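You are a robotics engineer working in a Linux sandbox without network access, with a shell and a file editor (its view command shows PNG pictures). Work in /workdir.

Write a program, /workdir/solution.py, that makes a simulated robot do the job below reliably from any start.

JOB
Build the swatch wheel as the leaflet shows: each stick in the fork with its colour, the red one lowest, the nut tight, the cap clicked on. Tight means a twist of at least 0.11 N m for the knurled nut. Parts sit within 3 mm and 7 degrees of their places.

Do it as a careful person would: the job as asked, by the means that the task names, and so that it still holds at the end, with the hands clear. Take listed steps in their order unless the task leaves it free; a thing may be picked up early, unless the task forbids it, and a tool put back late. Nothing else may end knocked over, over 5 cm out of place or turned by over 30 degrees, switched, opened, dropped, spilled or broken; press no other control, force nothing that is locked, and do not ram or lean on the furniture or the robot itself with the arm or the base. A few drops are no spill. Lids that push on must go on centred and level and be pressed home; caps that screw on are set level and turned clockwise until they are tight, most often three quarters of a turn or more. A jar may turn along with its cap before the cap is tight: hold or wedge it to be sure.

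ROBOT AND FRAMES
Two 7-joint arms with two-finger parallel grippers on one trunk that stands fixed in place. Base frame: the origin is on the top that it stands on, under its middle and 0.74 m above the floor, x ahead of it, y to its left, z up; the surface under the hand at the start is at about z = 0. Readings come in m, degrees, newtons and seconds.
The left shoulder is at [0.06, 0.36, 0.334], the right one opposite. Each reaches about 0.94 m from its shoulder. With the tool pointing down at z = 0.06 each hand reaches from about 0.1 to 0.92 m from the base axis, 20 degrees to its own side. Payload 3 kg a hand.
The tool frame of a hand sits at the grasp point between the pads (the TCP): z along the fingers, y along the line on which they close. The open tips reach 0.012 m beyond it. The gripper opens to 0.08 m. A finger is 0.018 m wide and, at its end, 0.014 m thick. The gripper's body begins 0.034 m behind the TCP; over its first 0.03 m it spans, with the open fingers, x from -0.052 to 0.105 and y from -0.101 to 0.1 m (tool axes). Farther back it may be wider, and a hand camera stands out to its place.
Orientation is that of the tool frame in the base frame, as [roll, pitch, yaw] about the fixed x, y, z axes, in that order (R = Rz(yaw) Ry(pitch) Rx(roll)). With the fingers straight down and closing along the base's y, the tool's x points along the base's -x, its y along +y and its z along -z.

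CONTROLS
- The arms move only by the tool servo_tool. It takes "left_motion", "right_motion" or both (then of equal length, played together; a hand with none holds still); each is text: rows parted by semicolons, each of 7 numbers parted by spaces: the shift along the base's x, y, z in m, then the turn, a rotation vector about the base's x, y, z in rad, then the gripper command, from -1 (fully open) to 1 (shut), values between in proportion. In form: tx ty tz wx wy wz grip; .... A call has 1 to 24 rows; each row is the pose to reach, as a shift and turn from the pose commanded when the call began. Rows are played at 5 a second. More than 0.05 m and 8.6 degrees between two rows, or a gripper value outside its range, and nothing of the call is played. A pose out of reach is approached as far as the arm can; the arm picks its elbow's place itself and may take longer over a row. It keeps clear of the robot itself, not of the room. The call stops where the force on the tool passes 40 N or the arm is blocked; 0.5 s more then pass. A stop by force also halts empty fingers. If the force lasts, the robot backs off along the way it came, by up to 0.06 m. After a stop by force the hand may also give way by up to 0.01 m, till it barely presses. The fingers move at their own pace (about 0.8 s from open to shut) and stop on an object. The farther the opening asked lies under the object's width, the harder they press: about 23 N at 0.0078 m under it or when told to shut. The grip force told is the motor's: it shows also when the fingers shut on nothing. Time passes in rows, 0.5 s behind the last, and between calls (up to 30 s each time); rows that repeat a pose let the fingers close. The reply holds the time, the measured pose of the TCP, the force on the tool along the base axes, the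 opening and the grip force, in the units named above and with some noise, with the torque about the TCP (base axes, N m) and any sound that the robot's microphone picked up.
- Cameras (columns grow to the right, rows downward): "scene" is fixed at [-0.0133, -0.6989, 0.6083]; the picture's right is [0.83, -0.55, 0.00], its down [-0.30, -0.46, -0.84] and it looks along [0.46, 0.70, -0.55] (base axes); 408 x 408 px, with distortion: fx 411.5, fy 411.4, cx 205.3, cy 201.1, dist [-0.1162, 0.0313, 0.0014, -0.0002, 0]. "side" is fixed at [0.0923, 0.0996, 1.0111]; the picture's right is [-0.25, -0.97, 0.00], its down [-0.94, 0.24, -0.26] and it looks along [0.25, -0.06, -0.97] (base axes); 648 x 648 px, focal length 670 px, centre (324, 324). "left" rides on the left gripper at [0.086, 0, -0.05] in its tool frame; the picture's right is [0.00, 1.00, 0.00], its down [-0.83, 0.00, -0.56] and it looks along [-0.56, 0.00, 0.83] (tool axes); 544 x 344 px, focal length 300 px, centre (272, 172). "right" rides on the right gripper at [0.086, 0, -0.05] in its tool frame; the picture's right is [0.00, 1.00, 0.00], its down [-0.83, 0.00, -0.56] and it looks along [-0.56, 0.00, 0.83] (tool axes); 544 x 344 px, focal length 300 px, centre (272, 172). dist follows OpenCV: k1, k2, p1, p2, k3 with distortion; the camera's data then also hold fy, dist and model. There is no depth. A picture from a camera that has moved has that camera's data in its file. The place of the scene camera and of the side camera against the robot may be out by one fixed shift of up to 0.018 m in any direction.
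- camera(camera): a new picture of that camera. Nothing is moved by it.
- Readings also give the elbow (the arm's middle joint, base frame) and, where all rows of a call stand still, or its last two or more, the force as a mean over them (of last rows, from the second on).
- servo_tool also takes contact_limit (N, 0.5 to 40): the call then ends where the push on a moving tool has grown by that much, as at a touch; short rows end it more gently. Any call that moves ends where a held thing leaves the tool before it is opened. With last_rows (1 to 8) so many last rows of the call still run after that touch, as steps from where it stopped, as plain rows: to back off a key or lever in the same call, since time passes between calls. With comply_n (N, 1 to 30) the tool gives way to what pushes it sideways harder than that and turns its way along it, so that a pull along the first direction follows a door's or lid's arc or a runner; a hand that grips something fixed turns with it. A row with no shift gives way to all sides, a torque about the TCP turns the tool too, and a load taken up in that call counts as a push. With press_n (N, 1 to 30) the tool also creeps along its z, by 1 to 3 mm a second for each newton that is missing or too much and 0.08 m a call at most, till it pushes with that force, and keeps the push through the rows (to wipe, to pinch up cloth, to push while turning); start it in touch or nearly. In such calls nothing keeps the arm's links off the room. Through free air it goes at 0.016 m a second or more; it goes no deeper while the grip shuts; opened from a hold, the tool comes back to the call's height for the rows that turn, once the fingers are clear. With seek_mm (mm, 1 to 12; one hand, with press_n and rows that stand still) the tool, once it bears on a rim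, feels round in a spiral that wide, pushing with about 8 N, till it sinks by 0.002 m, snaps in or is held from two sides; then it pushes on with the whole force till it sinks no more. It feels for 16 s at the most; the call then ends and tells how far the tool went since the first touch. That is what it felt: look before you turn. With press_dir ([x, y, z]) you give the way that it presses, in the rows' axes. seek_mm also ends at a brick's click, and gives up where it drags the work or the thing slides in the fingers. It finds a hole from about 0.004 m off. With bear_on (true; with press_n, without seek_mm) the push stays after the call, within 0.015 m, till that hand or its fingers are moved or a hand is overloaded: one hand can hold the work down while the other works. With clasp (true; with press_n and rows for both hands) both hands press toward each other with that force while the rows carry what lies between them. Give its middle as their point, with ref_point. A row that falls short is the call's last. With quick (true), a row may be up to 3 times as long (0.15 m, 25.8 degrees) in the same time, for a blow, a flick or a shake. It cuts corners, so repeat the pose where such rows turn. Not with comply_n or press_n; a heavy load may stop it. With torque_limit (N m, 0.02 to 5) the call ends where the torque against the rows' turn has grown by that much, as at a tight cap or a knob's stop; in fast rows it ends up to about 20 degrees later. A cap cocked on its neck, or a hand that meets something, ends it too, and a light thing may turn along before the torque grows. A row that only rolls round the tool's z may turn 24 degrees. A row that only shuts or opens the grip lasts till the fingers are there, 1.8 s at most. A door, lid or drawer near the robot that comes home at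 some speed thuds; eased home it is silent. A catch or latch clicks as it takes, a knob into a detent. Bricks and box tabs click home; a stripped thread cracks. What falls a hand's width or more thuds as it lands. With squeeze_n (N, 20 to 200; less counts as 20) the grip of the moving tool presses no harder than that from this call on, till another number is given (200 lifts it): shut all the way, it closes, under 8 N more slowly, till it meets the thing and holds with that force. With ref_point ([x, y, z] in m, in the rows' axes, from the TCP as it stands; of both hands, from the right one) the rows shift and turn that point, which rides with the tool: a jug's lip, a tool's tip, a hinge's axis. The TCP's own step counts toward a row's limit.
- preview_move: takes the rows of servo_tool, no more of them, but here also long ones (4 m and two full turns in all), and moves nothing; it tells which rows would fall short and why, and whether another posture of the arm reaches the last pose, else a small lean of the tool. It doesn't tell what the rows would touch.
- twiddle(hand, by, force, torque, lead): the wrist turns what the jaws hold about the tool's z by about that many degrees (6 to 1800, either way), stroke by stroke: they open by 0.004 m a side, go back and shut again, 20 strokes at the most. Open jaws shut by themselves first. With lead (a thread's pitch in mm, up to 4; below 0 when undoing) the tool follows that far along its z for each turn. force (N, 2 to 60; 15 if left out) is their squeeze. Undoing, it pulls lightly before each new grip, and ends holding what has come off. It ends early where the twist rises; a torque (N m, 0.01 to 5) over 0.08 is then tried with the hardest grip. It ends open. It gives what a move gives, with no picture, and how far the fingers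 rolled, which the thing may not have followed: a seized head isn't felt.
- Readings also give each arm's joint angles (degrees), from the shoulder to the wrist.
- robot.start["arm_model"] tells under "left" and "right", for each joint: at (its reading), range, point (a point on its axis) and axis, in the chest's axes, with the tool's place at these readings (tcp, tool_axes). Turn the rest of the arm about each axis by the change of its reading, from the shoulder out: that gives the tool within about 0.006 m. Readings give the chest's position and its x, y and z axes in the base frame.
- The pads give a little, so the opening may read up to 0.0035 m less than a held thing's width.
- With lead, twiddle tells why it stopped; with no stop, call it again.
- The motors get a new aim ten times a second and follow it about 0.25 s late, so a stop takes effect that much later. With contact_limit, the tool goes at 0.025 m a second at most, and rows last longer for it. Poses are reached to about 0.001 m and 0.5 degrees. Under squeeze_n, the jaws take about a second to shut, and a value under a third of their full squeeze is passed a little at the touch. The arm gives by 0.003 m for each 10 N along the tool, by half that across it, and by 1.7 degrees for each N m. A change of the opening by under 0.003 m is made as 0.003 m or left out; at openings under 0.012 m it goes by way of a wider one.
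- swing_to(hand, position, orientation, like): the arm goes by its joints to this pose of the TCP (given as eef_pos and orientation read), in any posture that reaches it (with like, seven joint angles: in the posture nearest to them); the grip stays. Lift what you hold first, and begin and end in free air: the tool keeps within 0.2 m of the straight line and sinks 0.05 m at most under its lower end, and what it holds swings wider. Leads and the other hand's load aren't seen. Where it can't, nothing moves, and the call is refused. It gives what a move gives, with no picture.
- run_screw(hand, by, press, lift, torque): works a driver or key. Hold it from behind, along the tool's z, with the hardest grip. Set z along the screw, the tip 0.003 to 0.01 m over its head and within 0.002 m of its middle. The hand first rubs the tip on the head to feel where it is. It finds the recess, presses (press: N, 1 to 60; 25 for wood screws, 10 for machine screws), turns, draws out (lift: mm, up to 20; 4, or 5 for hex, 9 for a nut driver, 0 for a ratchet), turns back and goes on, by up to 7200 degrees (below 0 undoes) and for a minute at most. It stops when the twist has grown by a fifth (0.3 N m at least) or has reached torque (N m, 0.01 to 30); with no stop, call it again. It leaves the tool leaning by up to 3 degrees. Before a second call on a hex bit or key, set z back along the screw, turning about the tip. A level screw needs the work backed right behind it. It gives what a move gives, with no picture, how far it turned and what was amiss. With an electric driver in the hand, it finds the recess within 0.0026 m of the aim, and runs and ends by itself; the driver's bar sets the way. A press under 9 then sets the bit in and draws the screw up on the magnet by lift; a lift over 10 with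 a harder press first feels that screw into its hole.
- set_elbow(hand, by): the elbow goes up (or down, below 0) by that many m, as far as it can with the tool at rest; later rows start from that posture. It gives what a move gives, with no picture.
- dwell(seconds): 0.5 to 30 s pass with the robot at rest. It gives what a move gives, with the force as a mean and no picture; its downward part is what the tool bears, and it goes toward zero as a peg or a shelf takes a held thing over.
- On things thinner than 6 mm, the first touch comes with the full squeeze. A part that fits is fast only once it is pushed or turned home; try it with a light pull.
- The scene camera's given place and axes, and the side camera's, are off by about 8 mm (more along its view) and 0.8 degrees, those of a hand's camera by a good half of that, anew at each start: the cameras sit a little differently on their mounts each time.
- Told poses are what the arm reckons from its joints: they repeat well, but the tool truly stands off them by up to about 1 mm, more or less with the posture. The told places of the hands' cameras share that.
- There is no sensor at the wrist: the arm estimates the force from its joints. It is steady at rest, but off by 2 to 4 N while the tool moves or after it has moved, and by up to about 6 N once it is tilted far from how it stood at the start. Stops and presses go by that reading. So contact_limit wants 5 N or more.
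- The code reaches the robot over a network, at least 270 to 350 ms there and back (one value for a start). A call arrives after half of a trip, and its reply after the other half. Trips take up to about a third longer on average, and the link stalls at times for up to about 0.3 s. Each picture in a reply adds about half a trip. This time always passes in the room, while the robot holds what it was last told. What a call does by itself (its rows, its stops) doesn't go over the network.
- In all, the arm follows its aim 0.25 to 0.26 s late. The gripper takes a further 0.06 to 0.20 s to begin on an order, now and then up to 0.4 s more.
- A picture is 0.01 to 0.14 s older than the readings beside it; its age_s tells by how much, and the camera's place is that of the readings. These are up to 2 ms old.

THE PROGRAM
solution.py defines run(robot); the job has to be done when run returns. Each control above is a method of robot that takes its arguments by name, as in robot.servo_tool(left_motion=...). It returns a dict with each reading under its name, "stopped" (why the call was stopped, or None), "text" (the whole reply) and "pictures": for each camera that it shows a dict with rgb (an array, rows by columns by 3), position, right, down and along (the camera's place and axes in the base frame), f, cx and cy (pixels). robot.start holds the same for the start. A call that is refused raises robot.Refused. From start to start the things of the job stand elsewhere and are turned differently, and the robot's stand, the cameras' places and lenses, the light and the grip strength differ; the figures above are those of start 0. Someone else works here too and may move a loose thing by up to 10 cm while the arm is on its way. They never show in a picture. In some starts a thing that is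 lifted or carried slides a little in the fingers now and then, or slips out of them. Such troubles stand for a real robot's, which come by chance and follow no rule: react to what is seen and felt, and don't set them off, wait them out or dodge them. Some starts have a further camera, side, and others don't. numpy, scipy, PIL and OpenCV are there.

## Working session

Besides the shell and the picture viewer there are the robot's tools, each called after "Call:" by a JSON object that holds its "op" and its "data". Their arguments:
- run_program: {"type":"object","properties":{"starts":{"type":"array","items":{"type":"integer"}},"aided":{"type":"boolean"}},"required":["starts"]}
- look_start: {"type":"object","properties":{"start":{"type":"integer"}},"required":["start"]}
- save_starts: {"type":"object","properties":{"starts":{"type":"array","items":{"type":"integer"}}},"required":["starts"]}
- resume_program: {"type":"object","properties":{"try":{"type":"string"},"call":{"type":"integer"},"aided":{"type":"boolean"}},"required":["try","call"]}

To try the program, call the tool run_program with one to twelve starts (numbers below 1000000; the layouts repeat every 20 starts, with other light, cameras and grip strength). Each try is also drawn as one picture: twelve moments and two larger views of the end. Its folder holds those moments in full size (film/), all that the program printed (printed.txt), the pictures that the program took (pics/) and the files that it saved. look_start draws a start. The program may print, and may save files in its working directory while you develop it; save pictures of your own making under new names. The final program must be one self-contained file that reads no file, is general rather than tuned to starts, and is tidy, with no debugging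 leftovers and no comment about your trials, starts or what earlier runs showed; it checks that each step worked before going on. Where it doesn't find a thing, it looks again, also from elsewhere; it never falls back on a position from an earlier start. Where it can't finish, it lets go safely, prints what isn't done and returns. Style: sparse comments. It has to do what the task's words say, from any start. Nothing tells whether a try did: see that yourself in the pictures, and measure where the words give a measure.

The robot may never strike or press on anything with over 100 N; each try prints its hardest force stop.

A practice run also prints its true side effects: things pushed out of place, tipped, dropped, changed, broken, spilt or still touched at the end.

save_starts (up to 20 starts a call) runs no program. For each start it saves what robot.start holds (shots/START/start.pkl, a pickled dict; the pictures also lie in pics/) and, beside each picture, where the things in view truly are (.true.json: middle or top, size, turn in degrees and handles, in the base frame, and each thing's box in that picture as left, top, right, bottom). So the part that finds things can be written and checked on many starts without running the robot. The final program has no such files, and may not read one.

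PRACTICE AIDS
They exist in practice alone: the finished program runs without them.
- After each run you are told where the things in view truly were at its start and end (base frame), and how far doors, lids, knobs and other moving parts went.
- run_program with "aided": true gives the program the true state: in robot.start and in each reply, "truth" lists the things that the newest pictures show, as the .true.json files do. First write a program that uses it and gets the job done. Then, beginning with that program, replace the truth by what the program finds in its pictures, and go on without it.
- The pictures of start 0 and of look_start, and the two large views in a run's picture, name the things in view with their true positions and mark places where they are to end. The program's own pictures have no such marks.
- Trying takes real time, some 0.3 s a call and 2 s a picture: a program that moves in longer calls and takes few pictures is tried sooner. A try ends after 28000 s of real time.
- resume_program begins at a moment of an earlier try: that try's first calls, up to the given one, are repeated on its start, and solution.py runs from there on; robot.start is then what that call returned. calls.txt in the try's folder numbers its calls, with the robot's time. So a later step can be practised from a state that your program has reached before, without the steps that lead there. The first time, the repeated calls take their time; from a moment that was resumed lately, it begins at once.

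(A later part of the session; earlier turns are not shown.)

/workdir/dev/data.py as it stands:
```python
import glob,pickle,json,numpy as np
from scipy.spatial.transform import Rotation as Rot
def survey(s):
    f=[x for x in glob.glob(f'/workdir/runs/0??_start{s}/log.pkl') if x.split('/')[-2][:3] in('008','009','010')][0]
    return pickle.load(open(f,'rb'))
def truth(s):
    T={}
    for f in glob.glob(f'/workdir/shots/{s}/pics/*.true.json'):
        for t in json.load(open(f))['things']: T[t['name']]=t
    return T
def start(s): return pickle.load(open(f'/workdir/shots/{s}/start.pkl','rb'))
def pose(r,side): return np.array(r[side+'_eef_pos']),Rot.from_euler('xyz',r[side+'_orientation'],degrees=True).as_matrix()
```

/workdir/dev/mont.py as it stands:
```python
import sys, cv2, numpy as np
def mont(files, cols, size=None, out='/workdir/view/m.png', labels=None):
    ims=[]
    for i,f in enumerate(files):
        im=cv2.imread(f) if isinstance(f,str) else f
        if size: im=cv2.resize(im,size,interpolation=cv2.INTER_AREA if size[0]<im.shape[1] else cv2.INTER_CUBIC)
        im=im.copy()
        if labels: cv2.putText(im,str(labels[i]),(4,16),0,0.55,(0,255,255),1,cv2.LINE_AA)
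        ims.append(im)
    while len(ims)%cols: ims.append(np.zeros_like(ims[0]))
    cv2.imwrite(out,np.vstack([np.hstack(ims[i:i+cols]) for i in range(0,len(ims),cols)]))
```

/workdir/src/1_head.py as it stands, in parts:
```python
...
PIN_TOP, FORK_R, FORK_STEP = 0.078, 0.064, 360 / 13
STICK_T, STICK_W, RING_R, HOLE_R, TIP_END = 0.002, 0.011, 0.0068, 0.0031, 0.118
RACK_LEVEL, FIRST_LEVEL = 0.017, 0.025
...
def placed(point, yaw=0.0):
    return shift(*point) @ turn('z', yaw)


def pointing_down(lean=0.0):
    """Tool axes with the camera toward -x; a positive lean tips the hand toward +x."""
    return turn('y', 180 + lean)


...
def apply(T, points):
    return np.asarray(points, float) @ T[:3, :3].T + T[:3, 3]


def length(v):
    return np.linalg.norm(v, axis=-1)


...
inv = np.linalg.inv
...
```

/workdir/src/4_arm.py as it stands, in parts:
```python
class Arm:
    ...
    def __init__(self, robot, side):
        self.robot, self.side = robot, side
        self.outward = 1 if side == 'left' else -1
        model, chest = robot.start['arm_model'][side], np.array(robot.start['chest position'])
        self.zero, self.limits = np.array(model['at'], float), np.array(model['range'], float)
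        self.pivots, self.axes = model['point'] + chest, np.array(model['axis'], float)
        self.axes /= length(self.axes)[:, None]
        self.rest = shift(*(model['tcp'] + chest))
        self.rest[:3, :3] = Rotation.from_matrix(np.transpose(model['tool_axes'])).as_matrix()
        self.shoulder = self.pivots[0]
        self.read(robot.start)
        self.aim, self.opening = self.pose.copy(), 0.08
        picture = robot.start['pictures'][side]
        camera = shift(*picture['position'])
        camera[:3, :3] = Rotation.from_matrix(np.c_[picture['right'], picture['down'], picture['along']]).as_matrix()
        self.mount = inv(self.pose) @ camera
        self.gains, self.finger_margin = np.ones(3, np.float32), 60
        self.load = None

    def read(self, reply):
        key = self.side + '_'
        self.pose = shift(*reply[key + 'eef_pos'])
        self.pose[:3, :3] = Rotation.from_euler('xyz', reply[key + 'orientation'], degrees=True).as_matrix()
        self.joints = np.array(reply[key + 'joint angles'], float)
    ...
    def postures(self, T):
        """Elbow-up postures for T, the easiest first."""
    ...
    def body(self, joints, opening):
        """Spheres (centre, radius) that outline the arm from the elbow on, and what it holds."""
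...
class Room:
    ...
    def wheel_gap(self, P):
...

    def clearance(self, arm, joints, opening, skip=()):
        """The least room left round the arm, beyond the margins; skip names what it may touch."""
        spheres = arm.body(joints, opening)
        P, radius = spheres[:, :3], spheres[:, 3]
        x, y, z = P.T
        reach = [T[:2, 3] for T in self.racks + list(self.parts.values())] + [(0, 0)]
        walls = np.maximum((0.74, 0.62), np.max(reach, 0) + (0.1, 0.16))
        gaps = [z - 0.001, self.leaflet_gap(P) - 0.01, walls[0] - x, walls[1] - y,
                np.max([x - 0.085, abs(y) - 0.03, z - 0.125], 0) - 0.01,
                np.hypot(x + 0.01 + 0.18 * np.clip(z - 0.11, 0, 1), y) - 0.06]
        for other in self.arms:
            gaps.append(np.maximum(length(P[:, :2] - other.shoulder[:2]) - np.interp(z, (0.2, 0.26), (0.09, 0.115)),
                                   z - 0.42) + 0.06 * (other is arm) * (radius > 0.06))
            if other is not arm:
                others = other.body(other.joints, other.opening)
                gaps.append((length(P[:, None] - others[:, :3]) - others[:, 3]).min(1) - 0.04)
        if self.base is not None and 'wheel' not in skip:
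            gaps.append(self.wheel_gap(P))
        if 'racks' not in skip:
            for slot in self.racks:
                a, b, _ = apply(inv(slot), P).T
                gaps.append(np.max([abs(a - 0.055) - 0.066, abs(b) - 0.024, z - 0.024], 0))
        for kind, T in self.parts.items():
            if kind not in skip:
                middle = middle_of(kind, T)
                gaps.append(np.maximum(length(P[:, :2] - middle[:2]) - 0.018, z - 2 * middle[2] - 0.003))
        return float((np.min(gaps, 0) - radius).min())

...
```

```bash
cd /workdir; cat src/5_job.py
```

```text
VANTAGES = [(0.33, 0.33, 30), (0.30, 0.05, 30), (0.22, 0.22, 40), (0.42, 0.36, 22), (0.25, 0.42, 36), (0.42, 0.1, 22)]
CALIBRATION_VIEWS = [(0, 29, 0.36, 0), (0, 29, 0.2, 0.04), (-20, 0, 0.18, 0), (-90, 10, 0.19, 0), (-170, 0, 0.18, 0),
                     (-190, 20, 0.22, -0.04), (-190, 20, 0.38, 0.08)]
STICK_OPENING = 0.019
STICK_POINTS = grid(np.linspace(-RING_R, TIP_END, 9), (-0.006, 0.006), [-STICK_T / 2])


def above(T, rise=0.1):
    """A tool pose drawn back from T, upward and the way that the hand leans."""
    return shift(*(-0.9 * rise * T[:2, 2]), rise) @ T


def lowest(T, points):
    return apply(T, points)[:, 2].min()


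def fingertips(width):
    return grid((-0.009, 0.009), (-width / 2 - 0.014, width / 2 + 0.014), [FINGER_TIP])


def stick_grasp(at, lean, reverse=False):
    """The tool's pose in the frame of the stick that it holds."""
    return shift(at) @ turn('z', 180 * reverse) @ pointing_down(lean) @ shift(z=-0.008)


def part_grasp(yaw, lean=0):
    return placed((0, 0, 0.014), yaw) @ pointing_down(lean)


class Job:
    def __init__(self, robot):
        self.robot = robot
        self.arms = [Arm(robot, 'left'), Arm(robot, 'right')]
        self.room = Room(self.arms)
        self.sticks, self.parked, self.last = {}, set(), None

    # Getting about

    def park(self, arm):
        if arm not in self.parked:
            T = placed((0.36, 0.42 * arm.outward, 0.52), -45 * arm.outward) @ pointing_down()
            self.rise(arm)
            self.room.travel(arm, T, arm.postures(T)[0][0])
            self.parked.add(arm)

    def rise(self, arm, height=0.12):
        if arm.aim[2, 3] < height - 0.01:
            arm.move(shift(z=height - arm.aim[2, 3]) @ arm.aim)

    def go(self, arm, T, joints=None):
        if joints is None:
            found = self.room.reach(arm, [T], arm.opening)
            if found is None:
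                raise Trouble('a place is out of reach of the %s arm' % arm.side)
            joints = found[0]
        for other in self.arms:
            if other is not arm:
                self.park(other)
        self.parked.discard(arm)
        self.last = arm
        self.rise(arm, min(0.12, T[2, 3]))
        self.room.travel(arm, T, joints)

    def view_from(self, arm, eye, yaw, lean):
        T = turn('z', yaw) @ pointing_down(lean)
        self.go(arm, shift(*(eye - apply(T, arm.mount[:3, 3]))) @ T)
        arm.move(opening=0.08)
        return arm.look()

    def overviews(self, vantages=VANTAGES):
        for (x, y, lean), arm in itertools.product(vantages, self.arms):
            try:
                yield self.view_from(arm, np.array([x, y * arm.outward, 0.5]), 0, lean)
            except Trouble as trouble:
                print('A view is left out:', trouble)

    # Finding things

    def survey(self):
        for arm in self.arms:
            arm.move(shift(-0.03, 0, 0.39 - arm.aim[2, 3]) @ arm.aim)
        views, more = [], self.overviews()
        for view in more:
            if not any(v.arm is view.arm for v in views):
                cast = np.median(view.rgb.reshape(-1, 3), 0) / TABLE_TINT
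                view.arm.gains = (cast.mean() / cast).astype(np.float32)
            views.append(view)
            bases = [b for b in map(find_base, views[::-1]) if b is not None] if len(views) >= 4 else []
            if bases:
                break
        else:
            raise Trouble('the base is nowhere to be seen')
        self.room.base = placed((*bases[0][:2, 3], 0), yaw_of(bases[0]))
        self.room.leaflet = find_leaflet(views, self.room.base)
        for arm in self.arms[::-1]:
            self.calibrate(arm, views)
        self.room.leaflet = find_leaflet(views, self.room.base)
        dbg('leaflet', self.room.leaflet[:3, 3], yaw_of(self.room.leaflet))
        sightings = [s for view in views for s in find_sticks(view)]
        while True:
            self.name_sticks(sightings)
            self.room.racks = list(self.sticks.values())
            self.name_parts(views)
            view = next(more, None) if len(self.sticks) < 13 or len(self.room.parts) < 4 else None
            if view is None:
                break
            views.append(view)
            sightings += find_sticks(view)
        dbg('found', {c: T[:3, 3] * 1e3 for c, T in list(self.sticks.items()) + list(self.room.parts.items())})

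    def calibrate(self, arm, far_views):
        """Works out where the camera truly sits on the hand, from views of the base."""
        told = arm.mount

        def misses(x):
            rows = [x[:3] / 0.01, x[3:6] / 0.015, x[8:9] / 0.0002]
            for tool, base in seen:
                error = inv(placed(x[6:9], x[9])) @ tool @ nudged(told, x) @ base
                far = length(base[:3, 3]) ** 2
                rows += [error[:3, 3] / (0.0003 + far * np.array([0.003, 0.003, 0.008])),
                         rotvec(error) / (0.015, 0.015, 0.003)]
            return np.concatenate(rows)

        def close_views():
            for yaw, lean, height, aside in CALIBRATION_VIEWS:
                behind = height * np.tan(np.radians(29 - lean))
                eye = apply(placed(self.room.base[:3, 3], yaw * arm.outward), (-behind, aside * arm.outward, height))
                try:
                    yield self.view_from(arm, eye, yaw * arm.outward, lean)
                except Trouble as trouble:
                    print('A view is left out:', trouble)

        for _ in range(3):
            seen, arm.mount = [], told
            for view in itertools.chain([v for v in far_views if v.arm is arm], close_views()):
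                base = find_base(view)
                if base is None and seen:
                    base, share = find_base_near(view, self.room.base, loose=True)
                    base = base if share > 0.7 else None
                if base is not None:
                    seen.append((view.tool, inv(view.camera) @ base))
                    fit = least_squares(misses, np.r_[np.zeros(6), self.room.base[:3, 3], yaw_of(self.room.base)],
                                        loss='soft_l1', x_scale=[0.001] * 9 + [0.1])
                    arm.mount, self.room.base = nudged(told, fit.x), placed((*fit.x[6:8], 0), fit.x[9])
            if len(seen) >= 5:
                dbg('calibration', arm.side, fit.x[:9] * 1e3, '\n', fit.fun[7:].reshape(-1, 6))
                if abs(fit.fun[7:]).max() < 8:
                    arm.finger_margin = 6
                    return
            far_views = []
            self.seek_base()
        raise Trouble('the %s camera could not be calibrated' % arm.side)

    def seek_base(self):
        for view in self.overviews(VANTAGES[1:] + VANTAGES[:1]):
            base = find_base(view)
            if base is not None:
                self.room.base = placed((*base[:2, 3], 0), yaw_of(base))
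                return
        raise Trouble('the base is nowhere to be seen')

    def name_sticks(self, sightings):
        """Gives each stick that is still loose the colour that fits it best."""
        groups = []
        for stick, colour, share in sorted(sightings, key=lambda s: -s[2]):
            if not self.behind_leaflet(stick[:3, 3]) and apart(stick, self.room.base) > 0.006:
                near = [g for g in groups if length(apply(g[0], (0.055, 0, 0)) - apply(stick, (0.055, 0, 0))) < 0.014]
                if near:
                    near[0][1].append(colour_gaps(colour))
                else:
                    groups.append((stick, [colour_gaps(colour)]))
        if groups:
            gaps = np.minimum([np.min(g[1], 0) for g in groups], 0.6)[:, self.room.stack:]
            for i, j in zip(*linear_sum_assignment(gaps)):
                if gaps[i, j] < 0.45:
                    self.sticks[ORDER[self.room.stack + j]] = groups[i][0]

    def behind_leaflet(self, point):
        if self.room.leaflet is None:
            return False
        x, y, _ = apply(inv(self.room.leaflet), point)
        return x > -0.005 and abs(y) < LEAFLET_W / 2 + 0.005

    def on_bare_top(self, view, point):
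        line = np.linspace(point, view.eye, 60)
        hidden = self.room.leaflet is not None and self.room.leaflet_gap(line).min() < 0.012
        for slot in self.room.racks + list(self.sticks.values()):
            x, y, _ = apply(inv(slot), line[line[:, 2] < 0.03]).T
            hidden |= ((abs(x - 0.055) < 0.067) & (abs(y) < 0.022)).any()
        return (not hidden and self.room.wheel_gap(line).min() > 0.003 and length(point[:2]) > 0.05 and
                -0.05 < point[0] < 0.72 and all(length(point[:2] - a.shoulder[:2]) > 0.095 for a in self.arms))

    def name_parts(self, views, kinds=tuple(PARTS)):
        found = [f for view in views for f in find_parts(view, lambda point: self.on_bare_top(view, point))]
        for kind in kinds:
            same = [(share, T) for share, k, T in found if k == kind and share > 0.45]
            votes = [sum(s ** 2 for s, U in same if length(middle_of(kind, T) - middle_of(kind, U)) < 0.01) + share
                     for share, T in same]
            if same:
                self.room.parts[kind] = same[int(np.argmax(votes))][1]

    def placed_sticks(self):
        return [self.room.base @ seat(k) for k in range(self.room.stack)]

    def sight_base(self, view, held=None):
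        """The base as this picture shows it."""
        sticks = self.placed_sticks() + ([] if held is None else [view.tool @ held])
        base, share = fit_base(view, self.room.base, sticks)
        dbg('base', base[:3, 3] * 1e3, np.degrees(rotvec(inv(self.room.base) @ base)), share)
        if share < 0.55:
            raise Trouble('the base is not where it was')
        self.room.base = placed((*base[:2, 3], 0), yaw_of(base))
        return base

    # Sticks

    def plan_stick(self, k):
        """The arm and the grasp that take stick k most easily to its fork."""
        room, stick, best = self.room, self.sticks[ORDER[k]], None
        grasps = sorted((0.08 * lean + 0.5 * (at != 0.04), at, lean) for at in (0.04, 0.03, 0.048) for lean in (0, 10, 20, 30, 36))
        for (cost, at, lean), arm in itertools.product(grasps, self.arms):
            cost += 0.2 * (arm is not self.last)
            if best and best[0] < cost + 0.1:
                continue
            grasp = stick_grasp(at, lean)
            pick = room.reach(arm, [above(stick @ grasp), stick @ grasp], STICK_OPENING, ['racks'])
            place = pick and room.reach(arm, self.poses_on_pin(k, inv(grasp)), STICK_W, ['wheel'])
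            if place and (best is None or cost + max(pick[1], place[1]) < best[0]):
                best = cost + max(pick[1], place[1]), arm, grasp, pick[0], place[0]
        return best and best[1:]

    def poses_on_pin(self, k, held):
        return [self.room.base @ placed((0, 0, z), fork_yaw(k)) @ inv(held) for z in (0.115, seat(k)[2, 3] + 0.004)]

    def sight_stick(self, view, colour):
        guess = self.sticks[colour]
        stick, share = fit_stick(view, guess, (0.003, 0.003, 0.0005, 0.2, 0.2, 2), (8, 5, 3, 2, 1.5))
        tint = tip_colour(view, stick)
        dbg('stick', colour, (inv(guess) @ stick)[:3, 3] * 1e3, share, tint)
        if share < 0.7:
            raise Trouble('the %s stick is not where it was' % colour)
        self.sticks[colour] = stick
        return stick

    def take_stick(self, colour, arm, grasp, joints):
        self.go(arm, above(self.sticks[colour] @ grasp), joints)
        arm.move(opening=STICK_OPENING)
        arm.move(shift(z=0.025) @ self.sight_stick(arm.look(), colour) @ grasp)
        stick = self.sight_stick(arm.look(), colour)
        if arm.move(stick @ grasp, contact_limit=8):
            raise Trouble('the fingers met something beside the %s stick' % colour)
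        arm.move(opening=0.0)
        if not 0.007 < arm.width < 0.013:
            raise Trouble('the fingers missed the %s stick' % colour)
        held = inv(arm.pose) @ stick
        held[1, 3] = 0
        arm.load = apply(held, STICK_POINTS)
        arm.move(shift(z=0.025) @ arm.aim, step=0.01, rest=0)
        arm.move(above(stick @ grasp))
        return held

    def sight_held_stick(self, view, held):
        stick, share = fit_stick(view, view.tool @ held, (0.003, 0.001, 0.002, 1.0, 3, 1.0), (8, 5, 3, 2, 1.5), tip=False)
        now = inv(view.tool) @ stick
        dbg('held', (inv(held) @ now)[:3, 3] * 1e3, np.degrees(rotvec(inv(held) @ now)), share)
        if share < 0.5:
            raise Trouble('the stick is not in the fingers as it was')
        return now

    def thread_stick(self, k, arm, held, joints):
        def over_pin(z, ahead=0.0):
            return base @ placed((0, 0, z), fork_yaw(k)) @ shift(ahead) @ inv(held)

        self.go(arm, self.poses_on_pin(k, held)[0], joints)
        arm.move()
        view = arm.look()
        base = self.sight_base(view, held)
        eye = apply(inv(held), arm.mount[:3, 3])
        ahead = max(0.0, 0.045 + 0.07 * eye[0] / eye[2])
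        for attempt in range(5):
            arm.move(over_pin(PIN_TOP + 0.007, ahead), rest=2)
            view = arm.look()
            held = self.sight_held_stick(view, held)
            base = self.sight_base(view, held)
            arm.move(over_pin(PIN_TOP + 0.003))
            dbg('hover', (inv(base) @ arm.pose @ held)[:3, 3] * 1e3)
            stopped = arm.move(over_pin(PIN_TOP - 0.005), step=0.002, contact_limit=6)
            view = arm.look()
            now = self.sight_held_stick(view, held)
            hole = (inv(self.sight_base(view, held) @ turn('z', fork_yaw(k))) @ view.tool @ now)[:3, 3]
            dbg('hole', hole * 1e3)
            if not stopped and hole[2] < PIN_TOP - 0.0025:
                break
            held = now
            arm.move(shift(z=0.008) @ arm.aim)
        else:
            raise Trouble('the stick does not go on the pin')
        drop = -lowest(inv(held), fingertips(STICK_W)) - STICK_T / 2 + 0.001
        arm.move(over_pin(seat(k)[2, 3] + drop), contact_limit=8)
        dbg_view(View(self.robot.camera(camera=arm.side)['pictures'][arm.side], arm))
        arm.move(opening=0.018)
        arm.load = None
        arm.move(shift(z=0.125 - arm.aim[2, 3]) @ arm.aim)

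    def stick_is_seated(self, k, view):
        base = self.sight_base(view, inv(view.tool) @ self.room.base @ seat(k))
        stick, share = fit_stick(view, base @ seat(k), (0.0005, 0.0005, 0.003, 1, 3, 2), (6, 4, 3, 2, 1.5))
        off = inv(base @ seat(k)) @ stick
        dbg('seated', off[:3, 3] * 1e3, np.degrees(rotvec(off)), share)
        return share > 0.5 and length(apply(off, (0.055, 0, 0)) - (0.055, 0, 0)) < 0.002

    def add_stick(self, k):
        colour = ORDER[k]
        plan = self.plan_stick(k)
        if not plan:
            raise Trouble('no grasp for the %s stick' % colour)
        arm, grasp, pick, place = plan
        dbg('PLAN', colour, arm.side, grasp[:3, 3], pick, place)
        held = self.take_stick(colour, arm, grasp, pick)
        self.thread_stick(k, arm, held, place)
        if not self.stick_is_seated(k, arm.look()):
            print('not seated')
        del self.sticks[colour]
        self.room.stack += 1

    # Round parts

    def sight_part(self, view, kind):
        guess = self.room.parts[kind]
        T, share = locate_part(view, kind, middle_of(kind, guess))
        dbg('part', kind, T[:3, 3] * 1e3, (T - guess)[:3, 3] * 1e3, share)
        if share < 0.3:
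            raise Trouble('the %s is not where it was' % kind)
        self.room.parts[kind] = T
        return T

    def plan_part(self, kind):
        room, best = self.room, None
        for arm, yaw in itertools.product(self.arms, range(0, 360, 20)):
            T = shift(*room.parts[kind][:3, 3]) @ part_grasp(yaw)
            pick = room.reach(arm, [T @ shift(-0.035, 0, -0.105), T], 2 * PARTS[kind][0] + 0.014, [kind])
            place = pick and self.plan_hub(arm)
            if place and (best is None or max(pick[1], place[0]) < best[0]):
                best = max(pick[1], place[0]), arm, yaw, pick[0]
        return best and best[1:]

    def plan_hub(self, arm):
        plans = []
        for yaw in (0, -30, -60, -90, -120, -150):
            T = placed((*self.room.base[:2, 3], 0.125), yaw * arm.outward) @ pointing_down()
            found = self.room.reach(arm, [T, shift(z=-0.06) @ T], 0.04, ['wheel'])
            if found:
                plans.append((found[1] + 0.002 * abs(yaw), yaw * arm.outward, found[0]))
        return min(plans, key=lambda p: p[0], default=None)

    def take_part(self, kind):
        plan = self.plan_part(kind)
        if not plan:
            raise Trouble('no grasp for the %s' % kind)
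        arm, yaw, joints = plan
        dbg('PLAN', kind, arm.side, yaw, joints)
        radius = PARTS[kind][0]
        self.go(arm, shift(*self.room.parts[kind][:3, 3]) @ part_grasp(yaw) @ shift(-0.035, 0, -0.105), joints)
        arm.move(opening=2 * radius + 0.014, rest=2)
        part = placed(self.sight_part(arm.look(), kind)[:3, 3], yaw)
        grasp = shift(*part[:2, 3]) @ part_grasp(yaw)
        arm.move(shift(z=0.025) @ grasp)
        self.sight_part(arm.look(), kind)
        if arm.move(grasp, contact_limit=8):
            raise Trouble('the fingers met something beside the %s' % kind)
        arm.move(opening=0.0)
        if not -0.005 < arm.width - 2 * radius < 0.002:
            raise Trouble('the fingers missed the %s' % kind)
        held = inv(arm.pose) @ part
        held[1, 3] = 0
        held = self.sight_held_part(arm.look(), kind, held)
        del self.room.parts[kind]
        arm.move(shift(z=0.11) @ arm.aim)
        return arm, held

    def sight_held_part(self, view, kind, held):
        T, share = fit_part(view, kind, view.tool @ held, (0.0003, 0.002, 0.0005, 0.3, 1, 0.01), (6, 4, 3, 2, 1.5))
        now = inv(view.tool) @ T
        dbg('held', kind, (inv(held) @ now)[:3, 3] * 1e3, np.degrees(rotvec(inv(held) @ now)), share)
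        return now

    def bring_to_pin(self, kind, arm, held):
        _, yaw, joints = self.plan_hub(arm)
        self.go(arm, placed((*self.room.base[:2, 3], 0.125), yaw) @ pointing_down(), joints)
        arm.move()
        view = arm.look()
        base = self.sight_base(view)
        self.sight_held_part(view, kind, held)
        hub = base @ turn('z', yaw - yaw_of(base))
        arm.move(hub @ shift(z=PIN_TOP + 0.003) @ inv(held), rest=2)
        view = arm.look()
        self.sight_held_part(view, kind, held)
        base = self.sight_base(view)
        return base @ turn('z', yaw - yaw_of(base))

    def add_ring(self, kind, level):
        arm, held = self.take_part(kind)
        hub = self.bring_to_pin(kind, arm, held)
        arm.move(hub @ shift(z=PIN_TOP + 0.002) @ inv(held))
        if arm.move(hub @ shift(z=level) @ inv(held), contact_limit=10):
            raise Trouble('the %s does not go on the pin' % kind)
        arm.move(opening=2 * PARTS[kind][0] + 0.008)
        arm.move(shift(z=0.125 - arm.aim[2, 3]) @ arm.aim)
        arm.look()

    def build(self):
        self.survey()
        self.add_ring('collar', 0.034)
        for k in range(13):
            self.add_stick(k)
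        self.add_ring('washer', 0.0515)


def run(robot):
    job = Job(robot)
    try:
        job.build()
    except Trouble as trouble:
        print('Not finished:', trouble)
```

```bash
cd /workdir; cat dev/build.sh dev/tail.py dev/off.py dev/t4.py
```

```text
#!/bin/bash
# build.sh [final | RUNDIR NCALLS]
cd /workdir
if [ "$1" = final ]; then cat src/[1-8]*.py | grep -vE '^\s*dbg(_view)?\(' > solution.py
else cat src/[1-8]*.py $EXTRA > solution.py
  if [ -n "$1" ]; then echo "REPLAY = ('$(ls -d /workdir/runs/$1*)/log.pkl', $2)" >> solution.py; else echo "REPLAY = None" >> solution.py; fi
  cat dev/tail.py >> solution.py
fi
python3 -m py_compile solution.py && wc -l solution.py


import pickle, sys, time, traceback
np.set_printoptions(precision=2, suppress=True, linewidth=200)
LOG = dict(calls=[], views=[])
def dbg(*a):
    if not getattr(dbg, 'quiet', False): print('[%d]' % len(LOG['calls']), *[round(v, 4) if isinstance(v, float) else v for v in a])
def dbg_view(v):
    f = sys._getframe(2)
    LOG['views'].append(dict(call=len(LOG['calls']) - 1, side=v.arm.side, tool=v.tool, width=v.width, mount=v.arm.mount, gains=v.arm.gains, tag='%s:%d' % (f.f_code.co_name, f.f_lineno)))
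    dbg('view', len(LOG['views']) - 1, f.f_code.co_name)
class Recorder:
    def __init__(s, robot, old=None, n=0):
        s.robot, s.old, s.n = robot, old, n
        s.Refused = robot.Refused
        s.start = LOG['start'] = old['start'] if old else robot.start
    def __getattr__(s, name):
        def call(**kw):
            i = len(LOG['calls'])
            dbg.quiet = i < s.n - 1 and s.robot is not None and not getattr(s.robot, 'offline', False)
            if i < s.n:
                nm, _, r = s.old['calls'][i]
                assert nm == name, 'replay differs at %d: %s, not %s' % (i, name, nm)
            else:
                try: r = getattr(s.robot, name)(**kw)
                except s.Refused as e: r = str(e)
            LOG['calls'].append((name, kw, r))
            if isinstance(r, str): raise s.Refused(r)
            return r
        return call
_run = run
def run(robot):
    old = pickle.load(open(REPLAY[0], 'rb')) if REPLAY else None
    try: _run(Recorder(robot, old, REPLAY[1] if REPLAY else 0))
    except Exception: traceback.print_exc(file=sys.stdout)
    finally:
        pickle.dump(LOG, open('log.pkl', 'wb'))
        print('calls', len(LOG['calls']), 'views', len(LOG['views']), 'cpu', round(time.process_time()))
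import sys,glob,pickle,time,types; sys.path.insert(0,'/workdir/dev')
import numpy as np, cv2
dbg=dbg_view=lambda *a,**k:None
for f in sorted(glob.glob('/workdir/src/[1-8]*.py')): exec(compile(open(f).read(),f,'exec'))
from data import survey,truth,start
from mont import mont
np.set_printoptions(precision=2,suppress=True,linewidth=170)
def told_pose(r,side):
    T=shift(*r[side+'_eef_pos']); T[:3,:3]=Rotation.from_euler('xyz',r[side+'_orientation'],degrees=True).as_matrix(); return T
def told_cam(p):
    T=shift(*p['position']); T[:3,:3]=Rotation.from_matrix(np.c_[p['right'],p['down'],p['along']]).as_matrix(); return T
def old_views(log):
    arms={}; out=[]
    for l in log:
        side=l['side']; pic=l['pic'] if 'pic' in l else l['pictures'][side]; T=told_pose(l['arm'],side)
        if side not in arms:
            m=np.median(pic['rgb'].reshape(-1,3),0)/TABLE_TINT
            arms[side]=types.SimpleNamespace(mount=inv(T)@told_cam(pic),gains=(m.mean()/m).astype('float32'),finger_margin=50,side=side)
        a=arms[side]; a.pose=T; a.width=l['arm'][side+'_gripper_width']; out.append(View(pic,a))
    return out
def draw(view,items,k=1,crop=None,rot=True):
    im=cv2.resize((255*(np.clip(view.image(),0,255)/255)**.8).astype('uint8')[:,:,::-1],None,fx=k,fy=k,interpolation=cv2.INTER_CUBIC)
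    for P,col in items:
        for u,v in (view.project(P)+.5)*k-.5:
            if 0<=u<im.shape[1]-1 and 0<=v<im.shape[0]-1: im[int(round(v)),int(round(u))]=col
    if crop is not None:
        u,v=((view.project(np.array(crop[0]))+.5)*k).astype(int); im=cv2.getRectSubPix(im,crop[1],(float(u),float(v)))
    return cv2.rotate(im,cv2.ROTATE_180) if rot else im
def run_dir(n): return sorted(glob.glob('/workdir/runs/%s*'%n))[-1]
def load(n):
    L=pickle.load(open(run_dir(n)+'/log.pkl','rb')); V=[]
    last={v['side']:v for v in L['views']}
    for v in L['views']:
        a=types.SimpleNamespace(side=v['side'],pose=v['tool'],width=v['width'],mount=last[v['side']]['mount'],gains=last[v['side']]['gains'],finger_margin=6)
        w=View(L['calls'][v['call']][2]['pictures'][v['side']],a); w.tag=v['tag']; w.call=v['call']; V.append(w)
    return L,V
def pts(T,o): return apply(T,o[:,:3])
def show(V,idx,cols=3,k=1,out='/workdir/view/a.png'):
    mont([draw(V[i],[]) for i in idx],cols,None if cols<=3 else (1632//cols,1032//cols),out,['%d %s'%(i,V[i].tag) for i in idx])
from off import *
W=pickle.load(open('/workdir/dev/world.pkl','rb'))
def above(g,h=.1):
    b=-g[:3,2]; return shift(*(b[:2]*h*.9),h)@g
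for s in range(20):
    t0=time.time()
    rb=types.SimpleNamespace(start=start(s)); arms=[Arm(rb,'left'),Arm(rb,'right')]; room=Room(arms); T=truth(s)
    for a in arms: a.joints=a.postures(placed((0.36,0.42*a.outward,0.52),-45*a.outward)@pointing_down())[0][0]
    room.base=placed((*W[s]['base'][:2,3],0),180); room.leaflet=W[s]['leaf']
    S={n.split()[0]:placed((*t['centre'][:2],.017),t['yaw'])@shift(-.0555) for n,t in T.items() if 'stick' in n}
    room.racks=list(S.values()); out=[]
    for k,c in enumerate(ORDER):
        room.stack=k; res=[]
        opts=sorted((abs(l)*.08+(d!=.04)*.5,d,l) for d in (.04,.03,.048) for l in (0,10,20,30,36))
        for c0,d,lean in opts:
            if res and min(res)[0]<c0+.3: break
            for a in arms:
                G=shift(d)@pointing_down(lean)@shift(z=-.008)
                g=S[c]@G; p=room.base@seat(k)@G
                r1=room.reach(a,[above(g),g],.021,('racks',))
                r2=r1 and room.reach(a,[shift(z=.09-.002*k)@p,shift(z=.003)@p],.012,('wheel',))
                if r2: res.append((max(r1[1],r2[1])+c0,a.side[0],lean,'' if d==.04 else '@%d'%(d*1e3),max(r1[1],r2[1])))
        b=min(res) if res else None
        if not b or b[4]>3:
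            rev=[(a.side[0],l,round(r[1],1)) for a in arms for l in (-15,0,15,30) for g in [S[c]@shift(.045)@turn('z',180)@pointing_down(l)@shift(z=-.008)] for r in [room.reach(a,[above(g),g],.021,('racks',))] if r]
            out.append(str(rev[:3]))
        out.append('%s:%s'%(c[:3],'NONE' if not b else '%s%d%s/%.1f'%b[1:]) if not b or b[0]>1.7 else b[1]+str(b[2] or '')+b[3])
    print(s,' '.join(out),'%.1fs'%(time.time()-t0))
```

View /workdir/start0/pics/000_side.png

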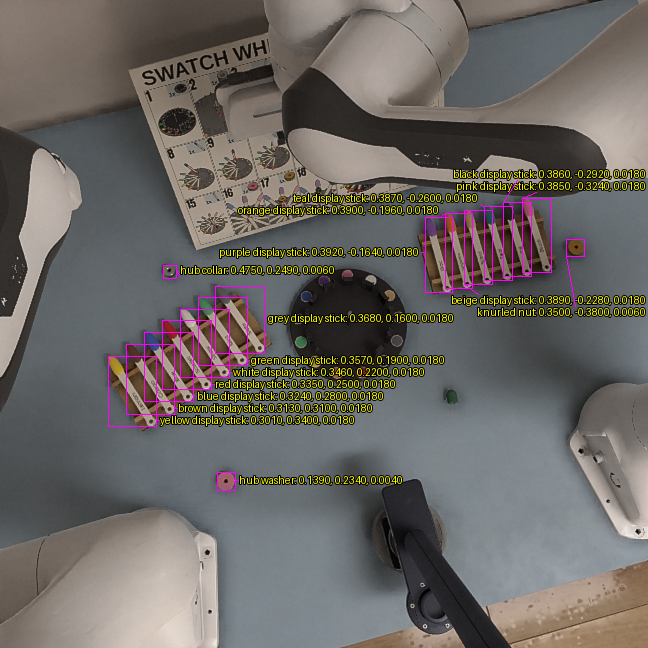

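```bash
cd /workdir; ls runs runs/014*; sed -n 1,200p runs/014*/printed.txt | cut -c1-200 | grep -v '^\[[0-9]*\]   [lr] ' | tail -120; tail -5 runs/014*/calls.txt
```

```text
runs:
002_start1
003_start0
004_start0
005_start0
006_start0
007_start0
008_start5
009_start0
009_start1
009_start10
009_start2
009_start3
009_start4
009_start6
009_start7
009_start8
009_start9
010_start11
010_start12
010_start13
010_start14
010_start15
010_start16
010_start17
010_start18
010_start19
011_start0
012_start0
013_start0
014_start0

runs/014_start0:
calls.txt
film
film.png
log.pkl
pics
printed.txt
solution.py
[6] view 0 view_from
[10] view 1 view_from
[14] view 2 view_from
A view is left out: a place is out of reach of the right arm
[17] view 3 view_from
[21] view 4 view_from
[24] view 5 view_from
[27] view 6 view_from
[30] view 7 view_from
[33] view 8 view_from
[36] view 9 view_from
[39] view 10 view_from
[39] calibration right [  3.57  -2.51   1.67 -10.84  -4.93  -2.9  320.15  -0.16  -0.  ] 
 [[-0.12  2.69  1.97  0.56  0.42 -0.37]
 [-0.35 -0.89  2.11 -0.13  0.46 -0.28]
 [-0.03  0.42 -0.35  0.42  0.12  0.15]
 [ 0.12 -0.1  -0.25  0.06 -0.56  0.15]
 [ 0.23 -0.03 -0.4   0.69 -0.15  0.02]
 [ 0.07 -0.26 -0.29  0.24  0.47  0.46]
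 [ 0.07  0.6   0.2   0.62  0.36  0.47]
 [-0.4  -0.89  2.24 -0.49 -0.04 -0.63]]
A view is left out: a place is out of reach of the left arm
A view is left out: a place is out of reach of the left arm
A view is left out: a place is out of reach of the left arm
A view is left out: a place is out of reach of the left arm
A view is left out: a place is out of reach of the left arm
A view is left out: a place is out of reach of the left arm
A view is left out: a place is out of reach of the left arm
A view is left out: a place is out of reach of the left arm
[42] view 11 view_from
A view is left out: a place is out of reach of the left arm
A view is left out: a place is out of reach of the left arm
A view is left out: a place is out of reach of the left arm
A view is left out: a place is out of reach of the left arm
A view is left out: a place is out of reach of the left arm
[47] view 12 view_from
[50] view 13 view_from
[53] view 14 view_from
[56] view 15 view_from
[59] view 16 view_from
[63] view 17 view_from
[66] view 18 view_from
[69] view 19 view_from
[72] view 20 view_from
[75] view 21 view_from
[75] calibration left [ -3.69  -3.9   -8.97  -6.39  -0.55  -2.41 319.25  -0.19  -0.03] 
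 [[-0.34  0.46  1.88  0.07  0.35  0.1 ]
 [-0.29 -0.55 -0.14 -0.63  0.02  0.05]
 [ 0.3   0.03 -0.24 -0.04 -0.67 -0.42]
 [ 0.4   0.07 -0.44 -0.63 -0.16  0.02]
 [-0.65  0.48 -0.5  -0.12  0.6   0.16]
 [ 0.4  -1.36 -0.09 -0.36  0.09  0.03]
 [ 0.    1.34  1.83  0.57  0.29  0.04]]
[75] leaflet [ 0.51 -0.    0.  ] 4.0
[75] found {'yellow': array([249.39, 319.06,  17.08]), 'white': array([294.03, 199.67,  17.06]), 'red': array([282.73, 229.4 ,  17.01]), 'beige': array([ 333.78, -224.99,   17.1 ]), 'orange': array([ 
[75] PLAN collar left 340 [ 15.48   8.99   0.   144.6    0.    26.4   -4.53]
[78] view 22 take_part
[78] part collar [474.67 248.18  -0.13] [ 0.79 -0.   -0.12] 0.4716
[80] view 23 take_part
[80] part collar [473.54 248.77  -0.38] [-1.13  0.59 -0.25] 0.5129
[83] view 24 take_part
[83] held collar [-0.24  0.06 -1.21] [ 0.02 -0.17 -0.  ] 0.68
[87] view 25 bring_to_pin
[87] base [319.34  -0.41  -0.06] [ 0.01 -0.    0.02] 0.8296
[87] held collar [0.12 0.11 0.04] [0.05 1.46 0.  ] 0.7053
[89] view 26 bring_to_pin
[89] held collar [ 0.17 -0.01 -0.05] [-0.02  1.41  0.  ] 0.7525
[89] base [319.36  -0.35  -0.22] [ 0.01 -0.   -0.  ] 0.8028
[94] view 27 add_ring
[94] PLAN red left [0.05 0.   0.01] [ 13.1  -12.09   7.07 168.17  14.99  32.33  27.33] [ 59.8    1.99  -0.86 155.19 -26.34  19.5  -96.46]
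[97] view 28 take_stick
[97] stick red [ 0.02  0.31 -0.26] 0.9537 [0.84 0.22 0.23]
[99] view 29 take_stick
[99] stick red [-0.32  0.16  0.01] 0.9694 [0.72 0.24 0.26]
[106] view 30 thread_stick
[106] base [318.87  -0.13  -0.46] [0.   0.   0.06] 0.9828
[108] view 31 thread_stick
[108] held [-0.44 -0.12  0.55] [-0.12 -0.69  0.14] 0.798
[108] base [318.61  -0.03  -0.96] [-0.    0.   -0.05] 0.969
[109] hover [-0.19 -0.07 80.97]
[111] view 32 thread_stick
[111] held [-0.2  -0.05  1.23] [0.06 0.23 0.24] 0.6555
[111] base [319.22  -0.01  -1.34] [ 0.  -0.   0.3] 0.8871
[111] hole [ 0.12 -0.09 74.18]
[113] view 33 add_stick
[116] view 34 add_stick
[116] base [318.45  -1.76  -0.47] [0.   0.   0.76] 0.9789
[116] seated [-0.29 -0.11 -0.73] [0.03 0.23 0.6 ] 0.9312
[116] PLAN orange left [0.04 0.   0.01] [ 60.46  30.69  -0.03 107.57  -0.1   41.68  57.87] [  57.07    1.49    0.    154.64    0.     23.86 -149.59]
[119] view 35 take_stick
[119] stick orange [-0.87 -1.39 -0.05] 0.9815 [1.03 0.58 0.3 ]
[121] view 36 take_stick
[121] stick orange [-0.56 -0.08 -0.21] 0.9533 [0.89 0.56 0.4 ]
[128] view 37 thread_stick
[128] base [318.74  -1.53  -0.61] [0.   0.   0.17] 0.8862
[130] view 38 thread_stick
[130] held [-0.54  0.04  0.57] [-0.07  0.03 -0.09] 0.8453
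[130] base [318.77  -1.49  -1.12] [ 0.   -0.    0.23] 0.6694
[131] hover [-0.19 -0.28 81.03]
[133] view 39 thread_stick
[133] held [-0.73 -0.09  0.91] [ 0.15 -1.89 -0.29] 0.5645
[133] base [318.82  -1.59  -1.14] [ 0.    0.   -0.01] 0.6964
[133] hole [-0.67  0.18 73.97]
[135] view 40 add_stick
309 461.8 s servo_tool
310 462.1 s camera
311 463.5 s servo_tool
312 465.5 s servo_tool
313 465.8 s camera
```

```bash
cd /workdir; python3 - <<'E'
import re
p='src/4_arm.py'; s=open(p).read()
s=s.replace("""        self.load = None

    def read""","""        self.load = None
        self.home = placed((0.36, 0.42 * self.outward, 0.52), -45 * self.outward) @ pointing_down()
        self.home_joints = self.postures(self.home)[0][0]
        self.home_body = self.body(self.home_joints, 0.08)

    def read""")
s=s.replace('''    def clearance(self, arm, joints, opening, skip=()):
        """The least room left round the arm, beyond the margins; skip names what it may touch."""''','''    def fork_gap(self, P):
        x, y, z = apply(inv(self.base), P).T
        r = np.hypot(x, y)
        level = FIRST_LEVEL + np.round(-np.degrees(np.arctan2(y, x)) / FORK_STEP) % 13 * STICK_T
        return np.minimum(np.maximum(abs(r - FORK_R) - 0.004, z - level - 0.0095), np.maximum(r - 0.006, z - PIN_TOP))

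    def other(self, arm):
        return self.arms[arm is self.arms[0]]

    def clearance(self, arm, joints, opening, beside, skip=()):
        """The least room left round the arm, beyond the margins.

        beside is the other arm's body, and skip names what the hand may reach into.
        """''')
s=s.replace("""            if other is not arm:
                others = other.body(other.joints, other.opening)
                gaps.append((length(P[:, None] - others[:, :3]) - others[:, 3]).min(1) - 0.04)
        if self.base is not None and 'wheel' not in skip:
            gaps.append(self.wheel_gap(P))
""","""        gaps.append((length(P[:, None] - beside[:, :3]) - beside[:, 3]).min(1) - 0.04)
        if self.base is not None:
            gaps.append(self.fork_gap(P[:len(P) - arm.load_size()]).min() + 0 * z if 'wheel' in skip else self.wheel_gap(P))
""")
open(p,'w').write(s)
E
sed -n 70,90p src/4_arm.py
```

```text
        seed = np.array([np.degrees(np.arctan2(wrist[1], wrist[0])) * self.axes[0, 2], 0, 0, 130, 0, 50, 0])
        now, _, axes = self.forward(seed)
        heading = T[:3, 0] - T[2, 0] * T[:3, 2] / T[2, 2] if abs(T[2, 2]) > 0.3 else T[:3, 0]
        roll = (np.degrees(np.arctan2(heading[1], heading[0])) - yaw_of(now)) * np.sign(axes[6, 2])
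        middle = self.limits[6].mean()
        roll = middle + wrap(roll - middle)
        found = []
        for swivel, laps in itertools.product((0, -50, 50), (0, -np.sign(roll - middle))):
            if abs(roll + 360 * laps - middle) < 225 and not (found and found[0][1] < 0.5):
                result = self.solve(T, seed + [-swivel, 0, swivel, 0, 0, 0, roll + 360 * laps])
                if result and all(abs(result[0] - q).max() > 10 for q, _ in found):
                    found.append(result)
        return sorted(found, key=lambda f: f[1])

    def body(self, joints, opening):
        """Spheres (centre, radius) that outline the arm from the elbow on, and what it holds."""
        T, pivots, _ = self.forward(joints)
        w = opening / 2
        hand = [grid((-0.009, 0.009), (-w - 0.014, -w, w, w + 0.014), [FINGER_TIP]),
                grid((-0.011, 0.011), (-w - 0.024, w + 0.024), [-0.015]),
                grid((-0.018, 0, 0.018), np.linspace(-0.1, 0.1, 15), [-0.035]),
```

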